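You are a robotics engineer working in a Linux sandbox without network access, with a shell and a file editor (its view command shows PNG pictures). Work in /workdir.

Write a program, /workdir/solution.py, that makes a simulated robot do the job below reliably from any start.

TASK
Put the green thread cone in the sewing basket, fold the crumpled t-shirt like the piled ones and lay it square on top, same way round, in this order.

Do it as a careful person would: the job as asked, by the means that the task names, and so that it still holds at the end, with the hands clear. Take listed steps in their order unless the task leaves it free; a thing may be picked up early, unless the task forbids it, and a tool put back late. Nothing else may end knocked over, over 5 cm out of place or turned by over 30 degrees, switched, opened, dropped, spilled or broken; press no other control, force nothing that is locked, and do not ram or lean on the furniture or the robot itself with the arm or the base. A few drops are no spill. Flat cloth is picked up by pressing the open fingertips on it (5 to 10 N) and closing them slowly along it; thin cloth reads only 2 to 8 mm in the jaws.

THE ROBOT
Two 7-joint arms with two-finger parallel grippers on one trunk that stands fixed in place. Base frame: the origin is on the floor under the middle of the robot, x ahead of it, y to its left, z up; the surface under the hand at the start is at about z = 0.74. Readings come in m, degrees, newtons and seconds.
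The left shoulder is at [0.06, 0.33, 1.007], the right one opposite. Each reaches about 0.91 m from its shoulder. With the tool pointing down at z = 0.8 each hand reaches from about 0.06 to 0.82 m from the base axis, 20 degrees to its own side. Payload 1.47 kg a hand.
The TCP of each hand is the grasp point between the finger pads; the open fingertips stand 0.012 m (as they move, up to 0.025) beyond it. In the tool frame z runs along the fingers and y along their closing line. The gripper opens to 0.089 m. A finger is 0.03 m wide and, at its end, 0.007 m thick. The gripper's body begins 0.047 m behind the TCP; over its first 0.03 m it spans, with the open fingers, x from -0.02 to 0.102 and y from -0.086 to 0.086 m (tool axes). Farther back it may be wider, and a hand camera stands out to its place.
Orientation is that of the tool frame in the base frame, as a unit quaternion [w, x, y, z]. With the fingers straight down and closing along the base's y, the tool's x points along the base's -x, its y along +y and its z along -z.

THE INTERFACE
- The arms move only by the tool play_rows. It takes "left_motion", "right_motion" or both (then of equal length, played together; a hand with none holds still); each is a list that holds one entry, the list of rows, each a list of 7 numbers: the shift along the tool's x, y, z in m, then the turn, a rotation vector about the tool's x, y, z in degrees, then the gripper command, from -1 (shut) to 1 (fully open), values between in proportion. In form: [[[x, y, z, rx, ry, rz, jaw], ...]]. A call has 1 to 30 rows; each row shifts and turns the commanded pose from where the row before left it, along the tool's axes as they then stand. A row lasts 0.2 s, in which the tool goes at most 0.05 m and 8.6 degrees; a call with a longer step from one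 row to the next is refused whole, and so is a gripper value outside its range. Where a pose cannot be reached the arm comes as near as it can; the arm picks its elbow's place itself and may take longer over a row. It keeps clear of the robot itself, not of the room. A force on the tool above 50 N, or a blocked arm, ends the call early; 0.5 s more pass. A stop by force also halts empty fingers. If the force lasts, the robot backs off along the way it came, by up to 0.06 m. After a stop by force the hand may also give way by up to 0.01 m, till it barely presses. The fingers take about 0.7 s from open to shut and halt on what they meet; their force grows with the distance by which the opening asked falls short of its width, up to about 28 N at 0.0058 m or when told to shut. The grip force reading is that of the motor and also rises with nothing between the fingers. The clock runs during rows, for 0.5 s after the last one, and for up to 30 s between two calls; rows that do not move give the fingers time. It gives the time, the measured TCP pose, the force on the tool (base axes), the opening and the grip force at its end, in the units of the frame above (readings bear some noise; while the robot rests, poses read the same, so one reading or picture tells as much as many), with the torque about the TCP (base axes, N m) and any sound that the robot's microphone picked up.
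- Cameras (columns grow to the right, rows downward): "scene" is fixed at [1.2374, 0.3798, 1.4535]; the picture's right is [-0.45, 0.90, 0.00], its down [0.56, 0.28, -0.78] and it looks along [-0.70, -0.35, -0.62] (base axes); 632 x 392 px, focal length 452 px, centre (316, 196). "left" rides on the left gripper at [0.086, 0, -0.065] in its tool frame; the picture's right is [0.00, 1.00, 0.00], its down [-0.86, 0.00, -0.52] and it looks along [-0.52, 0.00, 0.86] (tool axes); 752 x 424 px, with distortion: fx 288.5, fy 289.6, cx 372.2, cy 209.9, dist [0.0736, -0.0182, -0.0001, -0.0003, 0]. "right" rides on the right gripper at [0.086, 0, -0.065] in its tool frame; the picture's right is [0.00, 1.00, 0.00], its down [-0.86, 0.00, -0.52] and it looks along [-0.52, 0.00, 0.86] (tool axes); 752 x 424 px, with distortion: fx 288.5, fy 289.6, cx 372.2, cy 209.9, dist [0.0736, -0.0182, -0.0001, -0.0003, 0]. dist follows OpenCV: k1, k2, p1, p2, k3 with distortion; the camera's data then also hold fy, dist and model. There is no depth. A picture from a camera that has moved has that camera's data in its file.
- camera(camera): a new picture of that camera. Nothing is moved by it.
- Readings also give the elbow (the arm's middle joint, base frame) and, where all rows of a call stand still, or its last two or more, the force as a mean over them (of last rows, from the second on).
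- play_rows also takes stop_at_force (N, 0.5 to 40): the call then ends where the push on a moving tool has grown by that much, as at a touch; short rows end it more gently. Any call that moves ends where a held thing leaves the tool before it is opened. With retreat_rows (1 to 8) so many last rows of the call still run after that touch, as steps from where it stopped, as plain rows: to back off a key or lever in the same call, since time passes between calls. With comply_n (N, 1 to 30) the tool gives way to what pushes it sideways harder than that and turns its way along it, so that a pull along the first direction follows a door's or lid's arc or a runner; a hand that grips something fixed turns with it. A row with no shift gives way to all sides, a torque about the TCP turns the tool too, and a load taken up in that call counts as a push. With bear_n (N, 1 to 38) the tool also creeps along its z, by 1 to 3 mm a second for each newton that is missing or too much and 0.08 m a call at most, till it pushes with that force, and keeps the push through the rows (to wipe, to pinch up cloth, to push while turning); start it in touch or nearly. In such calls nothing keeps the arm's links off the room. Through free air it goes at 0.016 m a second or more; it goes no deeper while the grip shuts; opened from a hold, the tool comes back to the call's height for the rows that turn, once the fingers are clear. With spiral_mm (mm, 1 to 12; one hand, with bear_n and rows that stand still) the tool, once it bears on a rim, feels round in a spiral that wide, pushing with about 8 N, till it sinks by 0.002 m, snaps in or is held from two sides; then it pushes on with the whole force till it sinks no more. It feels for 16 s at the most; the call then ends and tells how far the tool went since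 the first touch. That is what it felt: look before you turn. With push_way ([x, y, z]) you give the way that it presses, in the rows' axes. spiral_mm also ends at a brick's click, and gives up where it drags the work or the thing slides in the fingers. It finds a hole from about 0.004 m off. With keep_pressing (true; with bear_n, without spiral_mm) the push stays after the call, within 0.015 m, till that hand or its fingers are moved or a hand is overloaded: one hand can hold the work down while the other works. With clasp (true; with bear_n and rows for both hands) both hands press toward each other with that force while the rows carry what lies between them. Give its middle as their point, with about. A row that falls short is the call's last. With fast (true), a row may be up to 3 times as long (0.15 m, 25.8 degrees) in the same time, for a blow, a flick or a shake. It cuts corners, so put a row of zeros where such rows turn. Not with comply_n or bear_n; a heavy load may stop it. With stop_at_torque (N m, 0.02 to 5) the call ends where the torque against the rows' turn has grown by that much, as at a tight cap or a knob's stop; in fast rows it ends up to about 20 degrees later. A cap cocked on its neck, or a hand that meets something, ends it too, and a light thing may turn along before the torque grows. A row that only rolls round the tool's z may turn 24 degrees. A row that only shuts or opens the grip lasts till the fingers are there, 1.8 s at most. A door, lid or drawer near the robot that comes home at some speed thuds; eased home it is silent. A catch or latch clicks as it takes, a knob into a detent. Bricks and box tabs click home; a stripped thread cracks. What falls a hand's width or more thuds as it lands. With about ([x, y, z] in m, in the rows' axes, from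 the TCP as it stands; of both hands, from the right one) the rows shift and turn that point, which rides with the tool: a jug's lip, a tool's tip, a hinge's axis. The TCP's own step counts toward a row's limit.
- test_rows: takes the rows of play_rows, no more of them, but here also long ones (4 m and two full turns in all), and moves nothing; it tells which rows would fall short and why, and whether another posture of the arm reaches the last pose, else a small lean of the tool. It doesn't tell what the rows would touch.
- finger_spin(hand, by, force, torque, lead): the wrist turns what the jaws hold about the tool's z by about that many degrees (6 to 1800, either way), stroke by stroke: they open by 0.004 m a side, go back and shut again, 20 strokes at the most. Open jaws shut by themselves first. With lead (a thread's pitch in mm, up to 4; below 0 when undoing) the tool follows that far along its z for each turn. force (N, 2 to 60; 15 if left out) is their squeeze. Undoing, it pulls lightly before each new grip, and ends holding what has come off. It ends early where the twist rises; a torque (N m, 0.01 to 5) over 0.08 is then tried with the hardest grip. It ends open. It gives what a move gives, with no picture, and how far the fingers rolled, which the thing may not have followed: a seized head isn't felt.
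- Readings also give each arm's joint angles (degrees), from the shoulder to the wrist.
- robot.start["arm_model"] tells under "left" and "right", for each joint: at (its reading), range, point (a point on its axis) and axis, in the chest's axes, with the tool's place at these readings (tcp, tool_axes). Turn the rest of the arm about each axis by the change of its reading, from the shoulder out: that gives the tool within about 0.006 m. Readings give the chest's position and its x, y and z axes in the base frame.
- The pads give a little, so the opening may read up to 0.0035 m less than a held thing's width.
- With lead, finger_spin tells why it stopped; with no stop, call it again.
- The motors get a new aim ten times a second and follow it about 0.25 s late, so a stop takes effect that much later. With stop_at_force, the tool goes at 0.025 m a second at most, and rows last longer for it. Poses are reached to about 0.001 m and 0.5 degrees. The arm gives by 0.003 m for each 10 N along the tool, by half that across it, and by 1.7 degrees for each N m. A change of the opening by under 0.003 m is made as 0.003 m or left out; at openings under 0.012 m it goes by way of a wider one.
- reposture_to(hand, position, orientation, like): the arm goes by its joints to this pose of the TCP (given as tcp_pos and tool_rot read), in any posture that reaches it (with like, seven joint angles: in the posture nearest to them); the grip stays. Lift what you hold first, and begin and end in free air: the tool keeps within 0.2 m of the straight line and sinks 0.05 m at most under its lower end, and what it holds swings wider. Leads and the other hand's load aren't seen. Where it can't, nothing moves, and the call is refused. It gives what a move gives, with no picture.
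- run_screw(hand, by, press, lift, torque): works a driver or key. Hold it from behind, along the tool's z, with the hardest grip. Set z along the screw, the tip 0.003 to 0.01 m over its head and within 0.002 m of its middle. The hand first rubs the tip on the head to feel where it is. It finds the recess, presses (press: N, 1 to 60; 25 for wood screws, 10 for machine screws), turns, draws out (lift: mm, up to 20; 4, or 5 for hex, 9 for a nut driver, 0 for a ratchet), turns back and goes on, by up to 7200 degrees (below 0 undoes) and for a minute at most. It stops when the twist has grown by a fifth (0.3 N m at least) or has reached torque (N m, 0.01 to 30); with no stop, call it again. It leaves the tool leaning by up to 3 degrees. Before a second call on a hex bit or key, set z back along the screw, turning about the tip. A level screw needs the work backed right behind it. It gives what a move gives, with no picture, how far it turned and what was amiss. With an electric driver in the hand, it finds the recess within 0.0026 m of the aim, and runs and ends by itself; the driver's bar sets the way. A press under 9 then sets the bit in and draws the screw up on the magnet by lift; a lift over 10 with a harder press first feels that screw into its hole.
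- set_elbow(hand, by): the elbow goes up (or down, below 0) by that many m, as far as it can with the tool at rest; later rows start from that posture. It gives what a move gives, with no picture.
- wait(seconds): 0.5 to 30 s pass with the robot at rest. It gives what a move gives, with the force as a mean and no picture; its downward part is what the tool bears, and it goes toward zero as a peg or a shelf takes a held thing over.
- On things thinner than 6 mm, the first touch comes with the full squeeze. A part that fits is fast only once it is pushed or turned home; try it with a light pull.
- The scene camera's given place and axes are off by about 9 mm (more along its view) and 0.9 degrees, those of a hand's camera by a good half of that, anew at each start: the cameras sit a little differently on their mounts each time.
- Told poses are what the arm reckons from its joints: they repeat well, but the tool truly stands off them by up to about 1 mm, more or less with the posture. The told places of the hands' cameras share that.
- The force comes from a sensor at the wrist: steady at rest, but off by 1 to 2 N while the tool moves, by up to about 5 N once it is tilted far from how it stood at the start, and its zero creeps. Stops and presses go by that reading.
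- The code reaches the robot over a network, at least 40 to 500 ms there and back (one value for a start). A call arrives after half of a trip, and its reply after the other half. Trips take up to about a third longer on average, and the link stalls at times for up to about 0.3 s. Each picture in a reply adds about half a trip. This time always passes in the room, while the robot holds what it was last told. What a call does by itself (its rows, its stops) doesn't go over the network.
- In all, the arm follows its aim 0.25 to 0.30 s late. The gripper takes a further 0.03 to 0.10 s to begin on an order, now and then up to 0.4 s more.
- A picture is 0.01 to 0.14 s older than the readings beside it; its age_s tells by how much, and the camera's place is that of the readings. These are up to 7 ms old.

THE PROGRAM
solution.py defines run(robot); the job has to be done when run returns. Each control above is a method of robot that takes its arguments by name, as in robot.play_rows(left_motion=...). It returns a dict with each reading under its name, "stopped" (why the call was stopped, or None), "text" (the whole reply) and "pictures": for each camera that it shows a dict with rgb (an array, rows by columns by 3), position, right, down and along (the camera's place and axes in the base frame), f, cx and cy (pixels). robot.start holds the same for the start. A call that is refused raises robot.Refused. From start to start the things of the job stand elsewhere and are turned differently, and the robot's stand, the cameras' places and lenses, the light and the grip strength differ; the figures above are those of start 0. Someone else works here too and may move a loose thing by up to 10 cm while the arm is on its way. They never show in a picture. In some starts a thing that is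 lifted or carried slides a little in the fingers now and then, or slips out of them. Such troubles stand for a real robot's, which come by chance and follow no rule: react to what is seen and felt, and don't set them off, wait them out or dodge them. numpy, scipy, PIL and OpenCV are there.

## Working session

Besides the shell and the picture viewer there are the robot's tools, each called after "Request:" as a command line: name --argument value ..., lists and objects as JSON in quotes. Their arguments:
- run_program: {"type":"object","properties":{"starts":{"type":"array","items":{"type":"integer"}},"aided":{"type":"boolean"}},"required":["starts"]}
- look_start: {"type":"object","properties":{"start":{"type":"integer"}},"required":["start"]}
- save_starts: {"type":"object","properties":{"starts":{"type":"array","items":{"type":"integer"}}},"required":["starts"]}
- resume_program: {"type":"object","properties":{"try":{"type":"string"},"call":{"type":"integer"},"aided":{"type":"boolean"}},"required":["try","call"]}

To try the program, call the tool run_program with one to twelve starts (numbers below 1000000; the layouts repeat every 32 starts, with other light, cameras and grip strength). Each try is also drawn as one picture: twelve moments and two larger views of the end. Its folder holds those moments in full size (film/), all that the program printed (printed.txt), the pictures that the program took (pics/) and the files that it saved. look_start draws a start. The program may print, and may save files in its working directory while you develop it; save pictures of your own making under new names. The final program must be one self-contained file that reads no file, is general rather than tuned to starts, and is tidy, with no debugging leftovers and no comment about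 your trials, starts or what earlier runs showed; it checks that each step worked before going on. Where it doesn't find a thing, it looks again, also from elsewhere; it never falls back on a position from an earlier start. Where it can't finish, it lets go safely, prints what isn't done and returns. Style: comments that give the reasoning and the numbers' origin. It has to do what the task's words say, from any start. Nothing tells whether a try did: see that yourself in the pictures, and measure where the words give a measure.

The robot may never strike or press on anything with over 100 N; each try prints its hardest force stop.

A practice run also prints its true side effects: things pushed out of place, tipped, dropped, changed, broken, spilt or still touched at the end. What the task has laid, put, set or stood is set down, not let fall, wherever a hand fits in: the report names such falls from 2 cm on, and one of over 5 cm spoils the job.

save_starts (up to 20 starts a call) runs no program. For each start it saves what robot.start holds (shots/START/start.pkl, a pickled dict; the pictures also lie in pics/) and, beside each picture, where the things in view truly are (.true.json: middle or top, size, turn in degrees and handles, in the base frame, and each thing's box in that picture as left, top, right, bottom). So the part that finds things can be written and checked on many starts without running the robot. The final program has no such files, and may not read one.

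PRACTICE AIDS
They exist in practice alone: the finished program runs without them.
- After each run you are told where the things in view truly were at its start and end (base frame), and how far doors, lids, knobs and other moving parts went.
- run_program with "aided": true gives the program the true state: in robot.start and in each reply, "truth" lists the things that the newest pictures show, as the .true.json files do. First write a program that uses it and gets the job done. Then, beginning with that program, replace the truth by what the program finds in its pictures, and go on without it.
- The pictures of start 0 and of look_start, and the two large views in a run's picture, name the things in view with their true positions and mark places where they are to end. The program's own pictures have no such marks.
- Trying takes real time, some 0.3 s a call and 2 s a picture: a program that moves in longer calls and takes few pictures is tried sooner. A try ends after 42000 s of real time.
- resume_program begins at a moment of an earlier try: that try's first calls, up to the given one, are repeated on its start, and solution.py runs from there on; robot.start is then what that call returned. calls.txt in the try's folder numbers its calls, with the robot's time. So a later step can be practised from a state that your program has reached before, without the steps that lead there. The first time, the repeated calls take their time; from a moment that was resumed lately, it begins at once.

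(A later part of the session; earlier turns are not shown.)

```bash
cd /workdir; cat src/b_see.py src/c_shirt.py
```

```text
# -------------------------------------------------------------------- seeing

CELL = 0.002          # side of a cell in the maps of the table; about a pixel from 0.55 m up
ORIGIN = np.array([0.08, -1.05])
SHAPE = (560, 1050)   # cells along x and along y: everything that the arms can get near

# Hue (degrees), least saturation and least brightness (of 255). In pictures
# under all lights the shirts had hue 31-45 and saturation over 165, the table
# saturation under 90.
YELLOW, BLUE, GREEN, RED = (28, 56, 128, 45), (192, 225, 95, 50), (95, 165, 80, 22), (-15, 22, 125, 110)


def to_cell(xy):
    """OpenCV's (column, row) of a place in the maps."""
    return ((np.asarray(xy) - ORIGIN) / CELL)[..., ::-1]


def to_place(cell):
    return np.asarray(cell, float)[..., ::-1] * CELL + ORIGIN


def filled(*polygons):
    mask = np.zeros(SHAPE, np.uint8)
    for polygon in polygons:
        cv2.fillPoly(mask, [np.round(to_cell(polygon) * 8).astype(np.int32)], 1, shift=3)
    return mask > 0


def morph(mask, operation, radius):
    size = 2 * int(round(radius / CELL)) + 1
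    disc = cv2.getStructuringElement(cv2.MORPH_ELLIPSE, (size, size))
    return cv2.morphologyEx(mask.astype(np.uint8), operation, disc) > 0


def outlines(mask, least_area):
    """Outer outlines in the base frame, the largest first, each running anticlockwise seen from above."""
    found = cv2.findContours(mask.astype(np.uint8), cv2.RETR_EXTERNAL, cv2.CHAIN_APPROX_NONE)[0]
    found = [to_place(c[:, 0]) for c in found if cv2.contourArea(c) * CELL ** 2 >= least_area]
    found = [c if cv2.contourArea(c.astype(np.float32), True) > 0 else c[::-1] for c in found]
    return sorted(found, key=area, reverse=True)


def area(polygon):
    return cv2.contourArea(np.asarray(polygon, np.float32))


def middle(polygon):
    m = cv2.moments(np.asarray(polygon, np.float32))
    return np.array([m["m10"], m["m01"]]) / m["m00"]


def depth_in(polygon, xy):
    """Distance from a place to the polygon's edge; below zero outside."""
    return cv2.pointPolygonTest(np.asarray(polygon, np.float32), (float(xy[0]), float(xy[1])), True)


def box_around(polygon):
    """Middle, way of the long side, length and width of the smallest box round a polygon."""
    centre, (a, b), angle = cv2.minAreaRect(np.asarray(polygon, np.float32) * 1000)
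    way = direction(angle if a >= b else angle + 90)
    return np.array(centre) / 1000, way, max(a, b) / 1000, min(a, b) / 1000


def rectangle(centre, way, length, width):
    return np.array([centre + i * way * length / 2 + j * perp(way) * width / 2
                     for i, j in ((1, 1), (-1, 1), (-1, -1), (1, -1))])


def coloured(rgb, colour):
    low, high, saturation, brightness = colour
    hsv = cv2.cvtColor(rgb, cv2.COLOR_RGB2HSV_FULL)
    hue = (hsv[..., 0] * (360 / 256) - low) % 360
    return (hue <= high - low) & (hsv[..., 1] >= saturation) & (hsv[..., 2] >= brightness)


class View:
    """A picture with its camera. fix is the camera's shift and turn on its mount, in its own axes."""

    def __init__(self, picture, fix=np.zeros(6)):
        self.picture = picture
        self.rgb = cv2.GaussianBlur(np.ascontiguousarray(picture["rgb"]), (0, 0), 0.7)
        self.K = np.array([[picture["f"], 0, picture["cx"]], [0, picture.get("fy", picture["f"]), picture["cy"]],
                           [0, 0, 1.0]])
        self.lens = np.array(picture.get("dist", np.zeros(5)), float)
        self.mount(fix)

    def mount(self, fix):
        told = np.array([self.picture[k] for k in ("right", "down", "along")], float).T
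        self.position = np.array(self.picture["position"], float) + told @ fix[:3]
        self.axes = told @ cv2.Rodrigues(np.array(fix[3:], float))[0]

    def pixels(self, points):
        local = (np.asarray(points, float) - self.position) @ self.axes
        ahead = local[..., 2]
        x, y = (local[..., i] / np.maximum(ahead, 1e-3) for i in (0, 1))
        r2 = x * x + y * y
        k1, k2, p1, p2, k3 = self.lens
        gain = 1 + r2 * (k1 + r2 * (k2 + r2 * k3))
        u = self.K[0, 0] * (x * gain + 2 * p1 * x * y + p2 * (r2 + 2 * x * x)) + self.K[0, 2]
        v = self.K[1, 1] * (y * gain + p1 * (r2 + 2 * y * y) + 2 * p2 * x * y) + self.K[1, 2]
        # Far outside the picture the lens formula folds back on itself.
        return np.where((r2 < 3.0)[..., None], np.stack([u, v], -1), -1000.0)

    def rays(self, pixels):
        flat = cv2.undistortPoints(np.asarray(pixels, float).reshape(-1, 1, 2), self.K, self.lens)[:, 0]
        return np.c_[flat, np.ones(len(flat))] @ self.axes.T

    def places(self, pixels, z):
        """Where the pixels' rays meet the level z."""
        rays = self.rays(pixels)
        return self.position[:2] + rays[:, :2] * ((z - self.position[2]) / np.minimum(rays[:, 2:], -1e-3))

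    def map(self, z):
        """The picture laid on the level z, black where the camera doesn't see."""
        rows, columns = np.mgrid[:SHAPE[0], :SHAPE[1]]
        points = np.stack([rows * CELL + ORIGIN[0], columns * CELL + ORIGIN[1], np.full(SHAPE, z)], -1)
        return cv2.remap(self.rgb, self.pixels(points).astype(np.float32), None, cv2.INTER_LINEAR)

    def shows(self, outline, z):
        """Whether an outline is whole: it runs neither along the picture's border nor along a black finger."""
        u, v = self.pixels(np.c_[outline, np.full(len(outline), z)]).T
        rows, columns = self.rgb.shape[:2]
        if u.min() < 5 or v.min() < 5 or u.max() > columns - 6 or v.max() > rows - 6:
            return False
        black = cv2.dilate((self.rgb.max(2) < 45).astype(np.uint8), np.ones((11, 11)))
        return (black[v.astype(int), u.astype(int)] * (v > 0.6 * rows)).sum() < 6

    def blobs(self, colour, least):
        """The pixels of each patch of a colour."""
        count, labels, stats, _ = cv2.connectedComponentsWithStats(coloured(self.rgb, colour).astype(np.uint8))
        return [np.argwhere(labels == k)[:, ::-1].astype(float) for k in range(1, count) if stats[k, 4] >= least]

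    def spot(self, colour, near, within):
        """The middle pixel of the largest patch of a colour within so many m of a point, or None."""
        aim = self.pixels(near)
        reach = within * self.K[0, 0] / dist(near, self.position)
        close = [b for b in self.blobs(colour, 8) if dist(b.mean(0), aim) < reach]
        return max(close, key=len).mean(0) if close else None


def near_edge(rgb, xy):
    """The x of the table's near edge: going from a place toward the robot, where the pale, smooth top ends."""
    column, row = to_cell(xy).astype(int)
    band = np.ascontiguousarray(rgb[:row, column - 150:column + 150])
    hsv = cv2.cvtColor(band, cv2.COLOR_RGB2HSV_FULL)
    pale = (hsv[..., 1] < 110) & (hsv[..., 2] > 70)
    level = np.median(hsv[-60:, :, 2][pale[-60:]])
    top = pale & (hsv[..., 2] > 0.78 * level)
    for colour in (YELLOW, BLUE, GREEN):
        top |= coloured(band, colour)
    off = np.nonzero(top.mean(1) < 0.45)[0]
    return ORIGIN[0] + CELL * (off[-1] if len(off) else 0)


def patches(rgb, colour, least_area):
    """Outlines of a colour in a map; specks are dropped, and seams and shadows closed."""
    mask = morph(coloured(rgb, colour), cv2.MORPH_CLOSE, 0.004)
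    return outlines(morph(mask, cv2.MORPH_OPEN, 0.004), least_area)


def mark_on(rgb, outline, colour, least):
    """The middle of what is printed in a colour within an outline, if it has so many cells."""
    cells = np.argwhere(coloured(rgb, colour) & morph(filled(outline), cv2.MORPH_DILATE, 0.01))
    return to_place(np.median(cells, 0)[::-1]) if len(cells) >= least else None


def words_on(rgb, outline):
    """The middle of the lettering. Its thin green strokes blur into the yellow: they are just the greenest cells."""
    cells = np.argwhere(morph(filled(outline), cv2.MORPH_ERODE, 0.014)
                        & (cv2.cvtColor(rgb, cv2.COLOR_RGB2HSV_FULL)[..., 1] > 110))
    red, green, _ = rgb[tuple(cells.T)].T + 1.0
    return to_place(np.median(cells[np.argsort(green / red)[-100:]], 0)[::-1])


# ----------------------------------------------------------------- the shirt

# The flat shirt as the hand camera measures it, in m from the middle of the hem
# (up the shirt, across it): hem corner, armpit, the cuff's two corners, neck.
HEM, ARMPIT, CUFF, SLEEVE, NECK = np.array([(0.0, 0.153), (0.251, 0.155), (0.234, 0.189), (0.309, 0.236),
                                            (0.426, 0.055)])
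LENGTH = NECK[0]
FLOWER = np.array([0.304, 0.0])
PATTERN = np.array([p * (1, -1) for p in (HEM, ARMPIT, CUFF, SLEEVE, NECK)] + [NECK, SLEEVE, CUFF, ARMPIT, HEM])


def sampled(polygon, step):
    """Evenly spaced points round an anticlockwise polygon, and their outward normals."""
    closed = np.vstack([polygon, polygon[:1]])
    run = np.r_[0, np.cumsum(np.linalg.norm(np.diff(closed, axis=0), axis=1))]
    at = np.arange(step / 2, run[-1], step)
    points = np.stack([np.interp(at, run, closed[:, i]) for i in (0, 1)], 1)
    along = np.roll(points, -1, 0) - np.roll(points, 1, 0)
    along /= np.maximum(np.linalg.norm(along, axis=1, keepdims=True), 1e-9)
    return points, along[:, ::-1] * (1, -1)


class Frame:
    """Places on the table by their distance from an origin, along a way and to its left."""

    def __init__(self, origin, angle):
        self.origin, self.angle = np.array(origin, float), wrap(angle)
        self.up = direction(angle)
        self.left = perp(self.up)

    def turned(self, local):
        return np.asarray(local, float) @ np.array([self.up, self.left])

    def place(self, local):
        return self.origin + self.turned(local)

    def local(self, xy):
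        return (np.asarray(xy, float) - self.origin) @ np.array([self.up, self.left]).T


class Corner:
    """A corner of the cloth's outline. share is the part of a disc round it that is cloth: 1/4 at a right angle."""

    def __init__(self, xy, inward, share):
        self.xy, self.inward, self.share = xy, inward, share
        self.held = xy + 0.014 * inward       # half a finger's width in: the middle of a pinch on it


class Cloth:
    """The shirt as it lies: its outline and, if it shows, the red dot of its print."""

    def __init__(self, outline, dot):
        self.outline, self.dot = outline, dot
        self.points, self.normals = sampled(gaussian_filter1d(outline, 1.5, axis=0, mode="wrap"), 0.004)
        self.inside = to_place(np.argwhere(filled(outline)[::2, ::2])[:, ::-1] * 2)
        radius = 0.03
        near = cKDTree(self.inside).query_ball_point(self.points, radius)
        self.shares = np.array([len(n) for n in near]) * (2 * CELL) ** 2 / (np.pi * radius ** 2)
        self.inwards = np.array([unit(self.inside[n].mean(0) - p) for n, p in zip(near, self.points)])

    def corner(self, way, near=None, within=np.inf):
        """The corner that stands out farthest along a way, within a distance of a place; or None."""
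        merit = self.points @ unit(way) - 0.15 * self.shares
        if near is not None:
            merit[np.linalg.norm(self.points - near, axis=1) > within] = -np.inf
        i = np.argmax(merit)
        if np.isinf(merit[i]) or (near is not None and self.shares[i] > 0.44):
            return None
        return self.corner_at(i)

    def extremes(self):
        """The two corners farthest apart, and the one that lies farthest from the line between them."""
        apart = np.linalg.norm(self.points[:, None] - self.points[None], axis=2)
        a, b = self.points[list(np.unravel_index(np.argmax(apart), apart.shape))]
        aside = max((self.corner(side * perp(b - a)) for side in (1, -1)), key=lambda c: abs((c.xy - a) @ perp(b - a)))
        return self.corner(a - b), self.corner(b - a), aside

    def corner_at(self, i):
        return Corner(self.points[i], self.inwards[i], self.shares[i])

    def sharpest(self):
        """Corners on all sides, the sharpest first: a heap's sharp corners are true ones, its round ones folds."""
        return sorted((self.corner(direction(angle)) for angle in range(0, 360, 45)), key=lambda corner: corner.share)

    def sleeves(self):
        """Likely tips of sleeves, the surest first. An armpit makes a notch, with the sleeve on its short side."""
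        points, count = self.points, len(self.points)
        hull = np.sort(cv2.convexHull(points.astype(np.float32), returnPoints=False)[:, 0])
        found = []
        for first, last in zip(hull, np.r_[hull[1:], hull[0] + count]):
            bay = points[np.arange(first, last + 1) % count]
            depths = (bay - bay[0]) @ perp(unit(bay[-1] - bay[0]))
            notch = bay[np.argmax(depths)]
            end, onward = min((first, -1), (last, 1), key=lambda e: dist(points[e[0] % count], notch))
            if depths.max() > 0.02 and dist(points[end % count], notch) < 0.13:
                # The corner beside the notch may be the cuff's lower one; the tip is sharper and up to 0.11 m on.
                near = (end + onward * np.arange(-3, 28)) % count
                tip = near[np.argmin(self.shares[near] + 0.0008 * np.arange(len(near)))]
                found.append((depths.max(), notch, self.corner_at(tip)))
        return [(notch, tip) for _, notch, tip in sorted(found, key=lambda sleeve: -sleeve[0])]


class Band:
    """Folded cloth between two long edges that run about along a frame.

    Its own frame starts in the middle of the end behind. bulge is how far any cloth stands out beside the edges."""

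    def __init__(self, cloth, frame):
        local, facing = frame.local(cloth.points), cloth.normals @ frame.left
        low, high = local[:, 0].min(), local[:, 0].max()
        inner = (local[:, 0] > low + 0.02) & (local[:, 0] < high - 0.04)
        edges = [local[inner & (side * facing > 0.7)] for side in (1, -1)]
        if min(map(len, edges)) < 15:
            raise Trouble("the folded shirt has no straight edges")
        left, right = (np.polyfit(*edge.T, 1) for edge in edges)
        slope, offset = (left + right) / 2
        frame = Frame(frame.place((low, offset + slope * low)), frame.angle + np.degrees(np.arctan(slope)))
        local = frame.local(cloth.points)
        end = np.median(local[(local[:, 0] < 0.04) & (abs(local[:, 1]) < 0.065), 0])
        self.frame = Frame(frame.place((end, 0)), frame.angle)
        self.length, self.width = local[:, 0].max() - end, np.polyval(left - right, (low + high) / 2)
        self.bulge = abs(local[:, 1]).max() - self.width / 2
        self.centre = self.frame.place((self.length / 2, 0))


class Fit:
    """The flat pattern laid over the cloth so that as much of its edge as possible runs along the cloth's."""

    STEP = 0.008
    points, normals = sampled(PATTERN, STEP)

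    def __init__(self, cloth, guess=None):
        self.cloth = cloth
        # An edge point counts as near only if it also faces the same way.
        self.tree = cKDTree(np.c_[cloth.points, 0.015 * cloth.normals])
        self.frame = max((self.refined(frame) for frame in ([guess] if guess else self.guesses())), key=self.score)
        self.on_edge = self.nearest(self.frame)[0] < 0.011

    def guesses(self):
        """Each pair of like-facing edge points votes for a place of the pattern, at each of 72 angles."""
        centre = np.array([0.55 * LENGTH, 0.0])
        low = middle(self.cloth.outline) - 0.3
        votes = []
        for angle in range(0, 360, 5):
            frame = Frame((0, 0), angle)
            i, j = np.nonzero(frame.turned(self.normals) @ self.cloth.normals.T > 0.94)
            cells = (self.cloth.points[j] - frame.turned(self.points - centre)[i] - low) / 0.01
            count = np.histogram2d(*cells.T, bins=60, range=[(0, 60)] * 2)[0].astype(np.float32)
            count = cv2.GaussianBlur(count, (0, 0), 0.8)
            peaks = np.argwhere((count == cv2.dilate(count, np.ones((5, 5)))) & (count > 0.6 * count.max()))
            votes += [(count[tuple(p)], low + 0.01 * (p + 0.5) - frame.turned(centre), angle) for p in peaks]
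        votes.sort(key=lambda vote: -vote[0])
        return [Frame(origin, angle) for _, origin, angle in votes[:60]]

    def nearest(self, frame):
        return self.tree.query(np.c_[frame.place(self.points), 0.015 * frame.turned(self.normals)])

    def refined(self, frame):
        for reach in (0.016, 0.013, 0.010, 0.008, 0.008):
            apart, j = self.nearest(frame)
            weight = 1 / (1 + (apart / reach) ** 4)
            arm, normal = frame.turned(self.points), frame.turned(self.normals)
            A = np.c_[normal, arm[:, 0] * normal[:, 1] - arm[:, 1] * normal[:, 0]]
            miss = ((self.cloth.points[j] - frame.origin - arm) * normal).sum(1)
            step = np.linalg.solve(A.T @ (A * weight[:, None]) + np.diag([0.5, 0.5, 0.02]), A.T @ (miss * weight))
            frame = Frame(frame.origin + step[:2], frame.angle + np.degrees(step[2]))
        return frame

    def area_outside(self, frame):
        """Cloth more than 0.01 m outside of the pattern, in square metres."""
        local = frame.local(self.cloth.inside[::4])
        apart, j = cKDTree(self.points).query(local)
        out = (apart > 0.01) & (((local - self.points[j]) * self.normals[j]).sum(1) > 0)
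        return out.sum() * 4 * (2 * CELL) ** 2

    def shows_print(self, frame):
        return self.cloth.dot is not None and dist(self.cloth.dot, frame.place(FLOWER)) < 0.03

    def score(self, frame):
        edge = (1 / (1 + (self.nearest(frame)[0] / 0.01) ** 4)).sum() * self.STEP
        return edge - 15 * self.area_outside(frame) + 0.15 * self.shows_print(frame)

    def share(self, where):
        """The part of the pattern's edge, where a condition on (up, across) holds, that was found."""
        return self.on_edge[where(*self.points.T)].mean()

    def face_up(self):
        """Whether the front is on top; None if the chest is not spread out enough to tell."""
        chest = self.frame.place([FLOWER + (0.06, 0.0), FLOWER + (0.0, 0.05), FLOWER - (0.0, 0.05)])
        if min(depth_in(self.cloth.outline, p) for p in chest) < 0.0:
            return None
        return True if self.shows_print(self.frame) else False if self.cloth.dot is None else None

    def hem_corner(self, side):
        return self.cloth.corner(self.frame.turned((-1, side)), self.frame.place(HEM * (1, side)), 0.05)

    def sleeve_tip(self, side):
        return self.cloth.corner(self.frame.turned((0.35, side)), self.frame.place(SLEEVE * (1, side)), 0.07)

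    def outermost(self, side):
        """The tip of a sleeve, or of what shows of it if it is tucked in."""
        up, across = self.frame.local(self.cloth.points).T
        merit = np.where((up > 0.29) & (up < 0.345), side * across + 0.35 * up, -np.inf)
        return self.cloth.corner_at(np.argmax(merit))

    def side_edge(self, side, low, high):
        """How far out the cloth's edge lies on one side, at each of its points between two lengths from the hem."""
        up, across = self.frame.local(self.cloth.points).T
        return side * across[(up > low) & (up < high) & (side * across > 0.03)
                             & (side * self.cloth.normals @ self.frame.left > 0.5)]

    def side_share(self, side, low, high):
        return self.share(lambda up, across: (up > low) & (up < high) & (side * across > 0.05))

    def shows_hem(self):
        """Folded front to back, the shirt has a straight end of the same width, but no sleeves stand out."""
        return (self.share(lambda up, across: up < 0.002) > 0.7 and np.ptp(self.cloth.points @ self.frame.left) > 0.36
                and min(self.side_share(side, 0.002, 0.1) for side in (1, -1)) > 0.7)

    def shows_sleeves(self):
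        """One sleeve and its shoulder in full are enough to tell where the other one's tip is."""
        return self.score(self.frame) > 0.55 and (
            max(self.side_share(side, CUFF[0], LENGTH) for side in (1, -1)) > 0.55 or self.shows_hem())
```

```bash
cd /workdir; cat src/e_cone.py src/g_fold.py; cat dev/aid.py
```

```text
# ------------------------------------------------------------------ the cone

class ConeJob:
    def __init__(self, bench):
        self.bench, self.arms = bench, bench.arms

    def see(self, view):
        """Place of the cone in a picture, and its way if it looks long from there; or None."""
        bench, z = self.bench, self.bench.table + 0.035
        for blob in sorted(view.blobs(GREEN, 40), key=len, reverse=True):
            places = view.places(blob, z)
            centre, way, length, width = box_around(places)
            # Seen from above it is 0.048 m across, from the side 0.07 m long; walls and lettering are neither.
            if 0.025 < width < 0.075 and length < 0.17 and bench.edge - 0.03 < centre[0] < bench.edge + 0.7:
                return places.mean(0), way if length > 1.35 * width else None
        return None

    def find(self):
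        """Search the table, then look straight down on the cone: only a lying one looks long from there."""
        bench = self.bench
        for shift in ((-0.08, -0.1), (0.0, 0.3), (0.0, -0.4), (0.2, 0.0), (-0.2, 0.0)):
            place = bench.centre + shift
            found = self.see(bench.look(nearer_hand(place), place, 0.66))
            for _ in range(3):
                if found is None:
                    break
                place = found[0]
                found = self.see(bench.look(nearer_hand(place), place, 0.36))
                if found and dist(found[0], place) < 0.025:
                    return found
        raise Trouble("the thread cone is not to be seen")

    def grips(self, hand, xy, way):
        """Grips round the middle of a standing cone or across a lying one, with the fingers clear of the shirt."""
        bench = self.bench
        if way is not None:
            options = bench.grips(hand, xy, perp(way), 0.075, bench.table + 0.004, slack=0)
        else:
            options = bench.grips(hand, xy, perp(xy - SHOULDER[hand][:2]), 0.075, bench.table + 0.022, slack=90)

        def on_shirt(s):
            return self.shirt is not None and max(depth_in(self.shirt.outline, p) for p in hand_points(s)[:4]) > -0.005

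        return sorted((s for _, s in options if np.linalg.norm(s[LEAN]) <= 30), key=on_shirt)

    def setting_down(self, hand, grip, xy, goal):
        """The grip carried from xy to a goal. It may turn about the vertical only, so the cone stays upright."""
        options = []
        for turn in range(-120, 121, 15):
            frame = Frame(goal, turn)
            s = changed(grip, xy=frame.place(grip[XY] - xy), yaw=grip[YAW] + turn, lean=frame.turned(grip[LEAN]))
            if all(reachable(hand, changed(s, z=s[Z] + lift)) for lift in (0.0, 0.09)) and yaw_strain(hand, s) < 140:
                options.append(s)
        return min(options, key=lambda s: yaw_strain(hand, s), default=None)

    def plan(self, xy, way):
        """Hand, grip and goal: the basket if one hand reaches both, else a free place that both hands reach."""
        bench = self.bench
        goals = [middle(bench.basket)]
        between = [np.array([x, y]) for x in np.arange(bench.edge + 0.06, 0.62, 0.02) for y in np.arange(-0.2, 0.3, 0.02)]
        things = [outline for outline, _ in bench.obstacles()] + ([self.shirt.outline] if self.shirt else [])
        between = [p for p in between if max(depth_in(outline, p) for outline in things) < -0.055]
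        goals += sorted(between, key=lambda p: max(dist(p, SHOULDER[h][:2]) for h in HANDS))[:5]
        for goal in goals:
            for hand in HANDS:
                for grip in self.grips(hand, xy, way)[:6]:
                    high = changed(grip, z=grip[Z] + 0.09)
                    if reachable(hand, high) and self.setting_down(hand, grip, xy, goal) is not None:
                        return hand, grip, goal
        raise Trouble("the thread cone is out of reach")

    def carry(self, xy, way):
        bench, arms = self.bench, self.arms
        hand, grip, goal = self.plan(xy, way)
        into_basket = depth_in(bench.basket, goal) > 0
        # 0.09 m takes the fingertips over the cone, and the cone's foot over the heap and the basket's rim.
        above = changed(grip, z=grip[Z] + 0.09)
        bench.go_alone(hand, above)
        found = self.see(bench.view(hand))
        if found is None or dist(found[0], xy) > 0.022:
            raise Trouble("the thread cone has moved")
        arms.move(step=0.03, **{hand: [changed(grip, z=grip[Z] + 0.07)]})
        if arms.move(touch=8.0, **{hand: [grip]}):
            raise Trouble("the fingers met something on their way down")
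        arms.move(**{hand: [changed(grip, gap=0.0)]})
        if arms.width(hand) < 0.015:
            raise Trouble("the hand missed the thread cone")
        down = self.setting_down(hand, changed(grip, gap=0.0), xy, goal)
        arms.move(step=0.03, **{hand: [changed(above, gap=0.0), changed(down, z=above[Z])]})
        if into_basket:
            self.follow_basket(hand, down)
            down = changed(down, xy=arms.at[hand][XY])
        if arms.width(hand) < 0.015:
            raise Trouble("the thread cone slipped out of the fingers")
        arms.move(step=0.02, **{hand: [changed(down, z=down[Z] + 0.03)]})
        arms.move(touch=3.0, **{hand: [changed(down, z=down[Z] - 0.012)]})
        loose = changed(arms.at[hand], gap=arms.width(hand) + 0.025)
        arms.move(step=0.03, **{hand: [loose] * 3 + [changed(loose, z=above[Z] + 0.01)]})

    def follow_basket(self, hand, down):
        """From above the basket: see that it is still there, and go after it if it isn't."""
        bench, was = self.bench, middle(self.bench.basket)
        view = bench.view(hand)
        blobs = view.blobs(BLUE, 300)
        if blobs:
            seen = box_around(view.places(np.vstack(blobs), bench.table + BASKET_HEIGHT))[0]
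            # The fingers hide its near part, which shifts what is seen of it by up to 0.03 m.
            if dist(seen, was) > 0.035:
                bench.basket = bench.basket + seen - was
                self.arms.move(step=0.03, **{hand: [changed(self.arms.at[hand], xy=down[XY] + seen - was)]})

    def run(self):
        bench = self.bench
        self.shirt = bench.look_at_cloth(height=0.02)
        for _ in range(10):
            try:
                xy, way = self.find()
                if depth_in(bench.basket, xy) > -0.1:
                    bench.see_basket(bench.look("left", middle(bench.basket), 0.5))
                if depth_in(bench.basket, xy) > 0.015:
                    return
                self.carry(xy, way)
            except Trouble:
                bench.let_go()
        raise Trouble("the thread cone is not in the basket")


# ------------------------------------------------------------------- folding

ROLL, STROKE, SHORT = 0.003, 0.02, 0.044
BITES = (0.022, 0.028, 0.034)


class Folder:
    """Folds the flat shirt, face down: both sides in, then the hem up toward the shoulders."""

    def __init__(self, bench, fit):
        self.bench, self.arms, self.fit = bench, bench.arms, fit
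        self.half = bench.pile.width / 2 + 0.003

    def arcs(self, hand, start, goal, crease, inward, height, pull=0.0, loose_layers=False):
        """Paths, with their costs, that pinch an edge at start and carry it over a crease to the goal."""
        bench, options = self.bench, []
        before, after = (crease - start) @ inward, (goal - crease) @ inward
        aside = (goal - start) - ((goal - start) @ inward) * inward
        for cost, (opened, shut) in bench.edge_grips(hand, start, inward, 0.04, 30):
            drawn = changed(shut, xy=shut[XY] - pull * inward, z=shut[Z] + 0.004)
            pinch = [opened, shut]
            if loose_layers:
                # With the inner finger up on four layers, the hand tips so that the outer one stays on the table
                # and gets under the lowest. It comes down only once it is safely in from the table's edge.
                pinch = [changed(s, lean=s[LEAN] + tip * inward) for s, tip in ((opened, 5.5), (shut, 14.0))]
                pinch = [changed(s, z=bench.table + finger_drop(s) + up) for s, up in zip(pinch, (-0.0005, -0.001))]
            for lean in (25, 12, 0):
                # On the way up the flap is at its full length, which draws out any pleat. The arc is a little
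                # flat, so that the shirt is not dragged; leaning over with it, the fingers lay the edge flatter.
                path = [drawn] + [changed(shut, xy=drawn[XY] + min(1.0, 3 * k) * aside
                                          + inward * (before - after * np.cos(np.pi * k)),
                                          z=shut[Z] + 0.85 * after * np.sin(np.pi * k) + height * k,
                                          lean=shut[LEAN] - lean * k * inward) for k in np.linspace(0, 1, 7)[1:]]
                # Let go, the pinched edge stands up; the finger behind it strokes it down.
                path += [changed(path[-1], gap=0.02), changed(path[-1], xy=path[-1][XY] + STROKE * inward, gap=0.02)]
                path = [within_reach(hand, s) for s in path]
                if all(reachable(hand, s) and yaw_strain(hand, s) < 135 and bench.clear(s) for s in path):
                    # Through a straight wrist the arm would swing its elbow about.
                    straight = np.clip(38 - min(wrist_bend(hand, s) for s in path), 0, 16)
                    options.append((cost + 25 - lean + 1.5 * straight, pinch + path))
        return sorted(options, key=lambda option: option[0])

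    def fold(self, plans):
        """Make a fold with both hands, by the cheapest of the plans. Returns False if they didn't get hold."""
        bench, arms = self.bench, self.arms
        plans = [plan for plan in map(bench.best_pair, plans) if plan]
        if not plans:
            raise Trouble("an edge of the shirt is out of reach")
        paths = min(plans, key=lambda plan: plan[0])[1]
        if not bench.pinch_edge(paths):
            return False
        arms.move(step=0.022, **{h: path[2:-2] for h, path in paths.items()})
        if not all(arms.holds(hand) for hand in HANDS):
            raise Trouble("the shirt slipped out of a hand")
        arms.move(step=0.01, **{h: [path[-2], path[-2], path[-1]] for h, path in paths.items()})
        bench.release(*HANDS)
        return True

    def look(self):
        return self.bench.look_at_cloth(self.fit.frame.place((LENGTH / 2, 0)), 0.6)

    def fold_side(self, side, half, bite):
        """Fold one side in, by its hem corner and its sleeve, at a crease so far from the middle."""
        frame, hem, tip = self.fit.frame, self.fit.hem_corner(side), self.fit.outermost(side)
        if hem is None:
            raise Trouble("a side of the shirt is in disorder")
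        inward, crease = -side * frame.left, frame.place((0, side * half))

        def over(hand, start, height, gathered=0.0):
            goal = start + (2 * (crease - start) @ inward + gathered - ROLL) * inward
            return self.arcs(hand, start, goal, crease, inward, height)

        def sleeve(hand):
            # Close beside pile or basket there is no room for a finger outside the tip; it is then taken farther in.
            return sorted(((cost + 1500 * more, path) for more in (0.0, 0.015, 0.03)
                           for cost, path in over(hand, tip.xy + (bite + more) * tip.inward, 0.024)),
                          key=lambda option: option[0])

        # The last pinch has left the hem's corner gathered; in the fold it comes out to its full width again.
        up, across = frame.local(hem.xy) * (1, side)
        corner = (frame.place((up + 0.018, side * (across - bite))), 0.011, HEM[1] - across - 0.011)
        return self.fold([{hand: sleeve(hand), OTHER[hand]: over(OTHER[hand], *corner)} for hand in HANDS])

    def fold_across(self, strip, bite):
        """Fold the hem up. Returns the frame of what is left, from the crease on; None if the hands got no hold."""
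        frame, crease = strip.frame, (LENGTH + 0.004 - SHORT) / 2
        # The shirt is first drawn nearer: by 0.02 m to pull out any pleat, and by more where the hands would
        # lie too flat at the far end, its hem over the table's edge if need be.
        farthest = max(dist(frame.place((2 * crease, SIDE[h] * 0.06)), SHOULDER[h][:2]) for h in HANDS)
        pull = np.clip(farthest - 0.7, 0.02, np.clip(frame.origin[0] - 0.27, 0.02, 0.13))
        across = strip.width / 2 - 0.026
        if self.fold([{h: self.arcs(h, frame.place((bite, SIDE[h] * across)), frame.place((2 * crease - bite, SIDE[h] * across)),
                                    frame.place((crease, 0)), frame.up, 0.024, pull, True) for h in HANDS}]):
            return Frame(frame.place((crease - pull, 0)), frame.angle)
        return None

    def fold_sides(self):
        half = self.half
        for side in (1, -1):
            for bite in BITES:
                if self.fold_side(side, half, bite):
                    break
                self.fit = Fit(self.look(), self.fit.frame)
            else:
                raise Trouble("the hands got no hold of a side of the shirt")
            if side == 1:
                self.fit = Fit(self.look(), self.fit.frame)
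                edge = self.fit.side_edge(side, 0.02, 0.36)
                if len(edge) < 40 or np.percentile(abs(edge - half), 90) > 0.022:
                    raise Trouble("a side fold did not come out straight")
                # What the first crease is off is partly made up for by the second.
                half -= np.clip(np.median(edge) - half, -0.006, 0.006)

    def run(self):
        """Returns the folded shirt as a band."""
        bench = self.bench
        self.fold_sides()
        for bite in BITES:
            strip = Band(self.look(), self.fit.frame)
            if abs(strip.width - 2 * self.half) > 0.022 or strip.bulge > 0.015:
                raise Trouble("the side folds are not square")
            frame = self.fold_across(strip, bite)
            if frame:
                return bench.look_at_packet(frame)
        raise Trouble("the hands got no hold of the hem")


# ---- development only
import pickle, time, sys
STARTS = {0: [0.4229, 0.1881, 1.0064], 1: [0.4008, 0.2316, 1.0875], 2: [0.4634, 0.3403, 1.0649], 3: [0.429, 0.1727, 1.0275], 4: [0.4471, 0.1191, 1.02], 5: [0.4415, 0.1383, 1.0484], 6: [0.3639, 0.1447, 1.1001], 7: [0.4097, 0.2157, 1.0776], 8: [0.3759, 0.2706, 1.0668], 9: [0.4031, 0.2278, 1.0805], 10: [0.4786, 0.3463, 1.0396], 11: [0.4926, 0.4005, 1.0634], 12: [0.4458, 0.1242, 1.0285], 13: [0.395, 0.2418, 1.1045], 14: [0.4441, 0.1297, 0.9952], 15: [0.4159, 0.2031, 1.0649], 16: [0.4027, 0.2282, 1.038], 17: [0.4164, 0.2017, 1.0438], 18: [0.446, 0.1243, 0.9993], 19: [0.5328, 0.0913, 1.0197], 20: [0.4339, 0.1612, 1.0258], 21: [0.4484, 0.1149, 1.0575], 22: [0.4597, 0.053, 1.0097], 23: [0.4797, 0.3523, 1.0806], 24: [0.3678, 0.1334, 1.0809], 25: [0.4547, 0.0861, 1.0265], 26: [0.5057, 0.4333, 1.0519], 27: [0.4327, 0.3914, 1.0019], 28: [0.4342, 0.1582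, 1.0634], 29: [0.3712, 0.2766, 1.0846], 30: [0.3953, 0.3588, 1.061], 31: [0.458, 0.4666, 1.1038]}
def which(robot):
    return min(STARTS, key=lambda s: np.linalg.norm(np.array(STARTS[s]) - robot.start['left_tcp_pos']))
_log = open('log.txt', 'a')
def log(*a):
    print(*a, file=_log, flush=True)
LIMIT = [900]
class Enough(BaseException): pass
class Spy:
    def __init__(self, robot):
        self.r = robot; self.start = robot.start; self.Refused = robot.Refused; self.truth = robot.start.get('truth'); self.n = 0; self.k = 0
    def __getattr__(self, name):
        f = getattr(self.r, name)
        def call(**k):
            t0 = time.time(); self.n += 1
            try:
                r = f(**k)
            except self.r.Refused as e:
                log(self.n, name, 'REFUSED', e); raise
            if r.get('truth'): self.truth = r['truth']
            if r.get('time', 0) > LIMIT[0]: log('TIME LIMIT'); raise Enough()
            fr = sys._getframe(1)
            while fr.f_code.co_name in ('move', 'order', 'picture', 'feasible', 'reset', 'view', 'go', 'look', 'through', 'look_at_cloth', 'see_stack', '<dictcomp>', '<listcomp>', '<genexpr>'): fr = fr.f_back
            tag = '%d %s %s:%d' % (self.n, name[:4], fr.f_code.co_name, fr.f_lineno)
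            if name == 'test_rows':
                'short' in r['text'] and log(tag, r['text'][:300].replace('\n', ' | '))
            elif name == 'camera':
                self.k += 1
                fn = '%03d_%s' % (self.n, fr.f_code.co_name)
                pickle.dump((r['pictures'][k['camera']], self.truth, {a: b for a, b in r.items() if a != 'pictures'}, state()), open(fn + '.pkl', 'wb'))
                log(tag, k['camera'], [(t['own_corners'], t['neck'], t['lies_open'], t['top_z']) for t in self.truth or [] if t['name'] == 'yellow t-shirt'])
            else:
                hs = [h for h in HANDS if h + '_motion' in k or k.get('hand') == h]
                log(tag, 't=%.1f r=%.0f' % (r['time'], time.time() - t0), *['%s%s F%s w%.4f j%s' % (h[0], np.round(r[h + '_tcp_pos'], 3), np.round(r[h + '_force'], 1), r[h + '_gripper_width'], np.round(r[h + '_joint angles']).astype(int)) for h in hs],
                    *['\n   !! ' + l[:200] for l in r['text'].splitlines() if 'out of reach' in l or 'stopped' in l or 'sound' in l or 'heard' in l])
            return r
        return call
    def thing(self, name):
        return [t for t in self.truth if t['name'] == name]
    def corners(self):
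        return np.array(self.thing('yellow t-shirt')[0]['own_corners'])

BENCH = []
def state():
    if not BENCH: return None
    d = {k: v for k, v in BENCH[0].__dict__.items() if k != 'arms'}
    if d['pile']: p = d['pile']; d['pile'] = dict(centre=p.centre, up=p.frame.up, length=p.length, width=p.width, dot=p.dot, outline=p.outline)
    d['at'] = dict(BENCH[0].arms.at)
    return d
def _trouble(self, *a):
    Exception.__init__(self, *a); f = sys._getframe(1)
    f.f_back.f_code.co_name in ('arcs', '<listcomp>') and 'arcs' in (f.f_back.f_code.co_name, f.f_back.f_back.f_code.co_name) or log('   TROUBLE', *a, f.f_code.co_name, f.f_back.f_code.co_name, f.f_back.f_back.f_code.co_name)
Trouble.__init__ = _trouble
def _wrap(cls, name, after):
    f = getattr(cls, name)
    def g(self, *a, **k):
        r = f(self, *a, **k); after(self, r, *a, **k); return r
    setattr(cls, name, g)
_wrap(Bench, '__init__', lambda s, r, *a: BENCH.append(s))
_wrap(Bench, 'survey', lambda s, r: log('   SURVEY', {k: (np.round(v, 4).tolist() if not isinstance(v, dict) else {a: np.round(b, 4).tolist() for a, b in v.items()}) for k, v in state().items() if k != 'at'}))
_wrap(Fit, '__init__', lambda s, r, c, *a: log('   FIT score %.2f hem %d sleeves %d area %.3f angle %.0f face_up %s' % (s.score(s.frame), s.shows_hem(), s.shows_sleeves(), area(c.outline), wrap(s.frame.angle), s.face_up()), s.frame.origin.round(3)))
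_wrap(Band, '__init__', lambda s, r, *a: log('   BAND', s.frame.origin.round(3), '%.1f length %.3f width %.3f bulge %.3f' % (s.frame.angle, s.length, s.width, s.bulge)))
_wrap(Fit, 'side_edge', lambda s, r, *a: log('   EDGE', a[0], len(r), len(r) and np.percentile(r, [0, 10, 50, 90, 100]).round(3)))
_wrap(Stacker, 'places', lambda s, r: log('   PLACES', s.bench.pile.centre.round(3), round(s.bench.pile.frame.angle), '->', r[0].origin.round(3), round(r[0].angle), r[1].round(3), 'awk %.2f' % s.awkwardness(r[0])))
_wrap(Stacker, 'slide', lambda s, r, g: log('   SLID', s.bench.pile.centre.round(3), round(s.bench.pile.frame.angle), 'goal', g.origin.round(3), round(g.angle)))
_wrap(Stacker, 'stack_frame', lambda s, r: log('   STACK', r.origin.round(3), round(r.angle)))
_wrap(Stacker, 'lies_well', lambda s, r: log('   WELL', r))
_wrap(Bench, 'see_pile', lambda s, r, v: r and log('   PILE', s.pile.centre.round(3), '%.1f %.3f %.3f' % (s.pile.frame.angle, s.pile.length, s.pile.width)))
_wrap(Bench, 'best_pair', lambda s, r, o: log('   PAIR', [len(v) for v in o.values()], r and (round(r[0]), [(p[0][3:6].round().tolist(), p[-1][3:6].round().tolist()) for p in r[1].values()])))
_wrap(Spreader, 'take', lambda s, r, h: log('   TAKE', h.kind, r, [c.xy.round(3) for c in h.corners]))
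_run = run
def run(robot):
    n = which(robot); globals().update(VARIANTS.get(n, {})); log('start', n, VARIANTS.get(n))
    try: _run(Spy(robot))
    except Enough: print('time limit')
```

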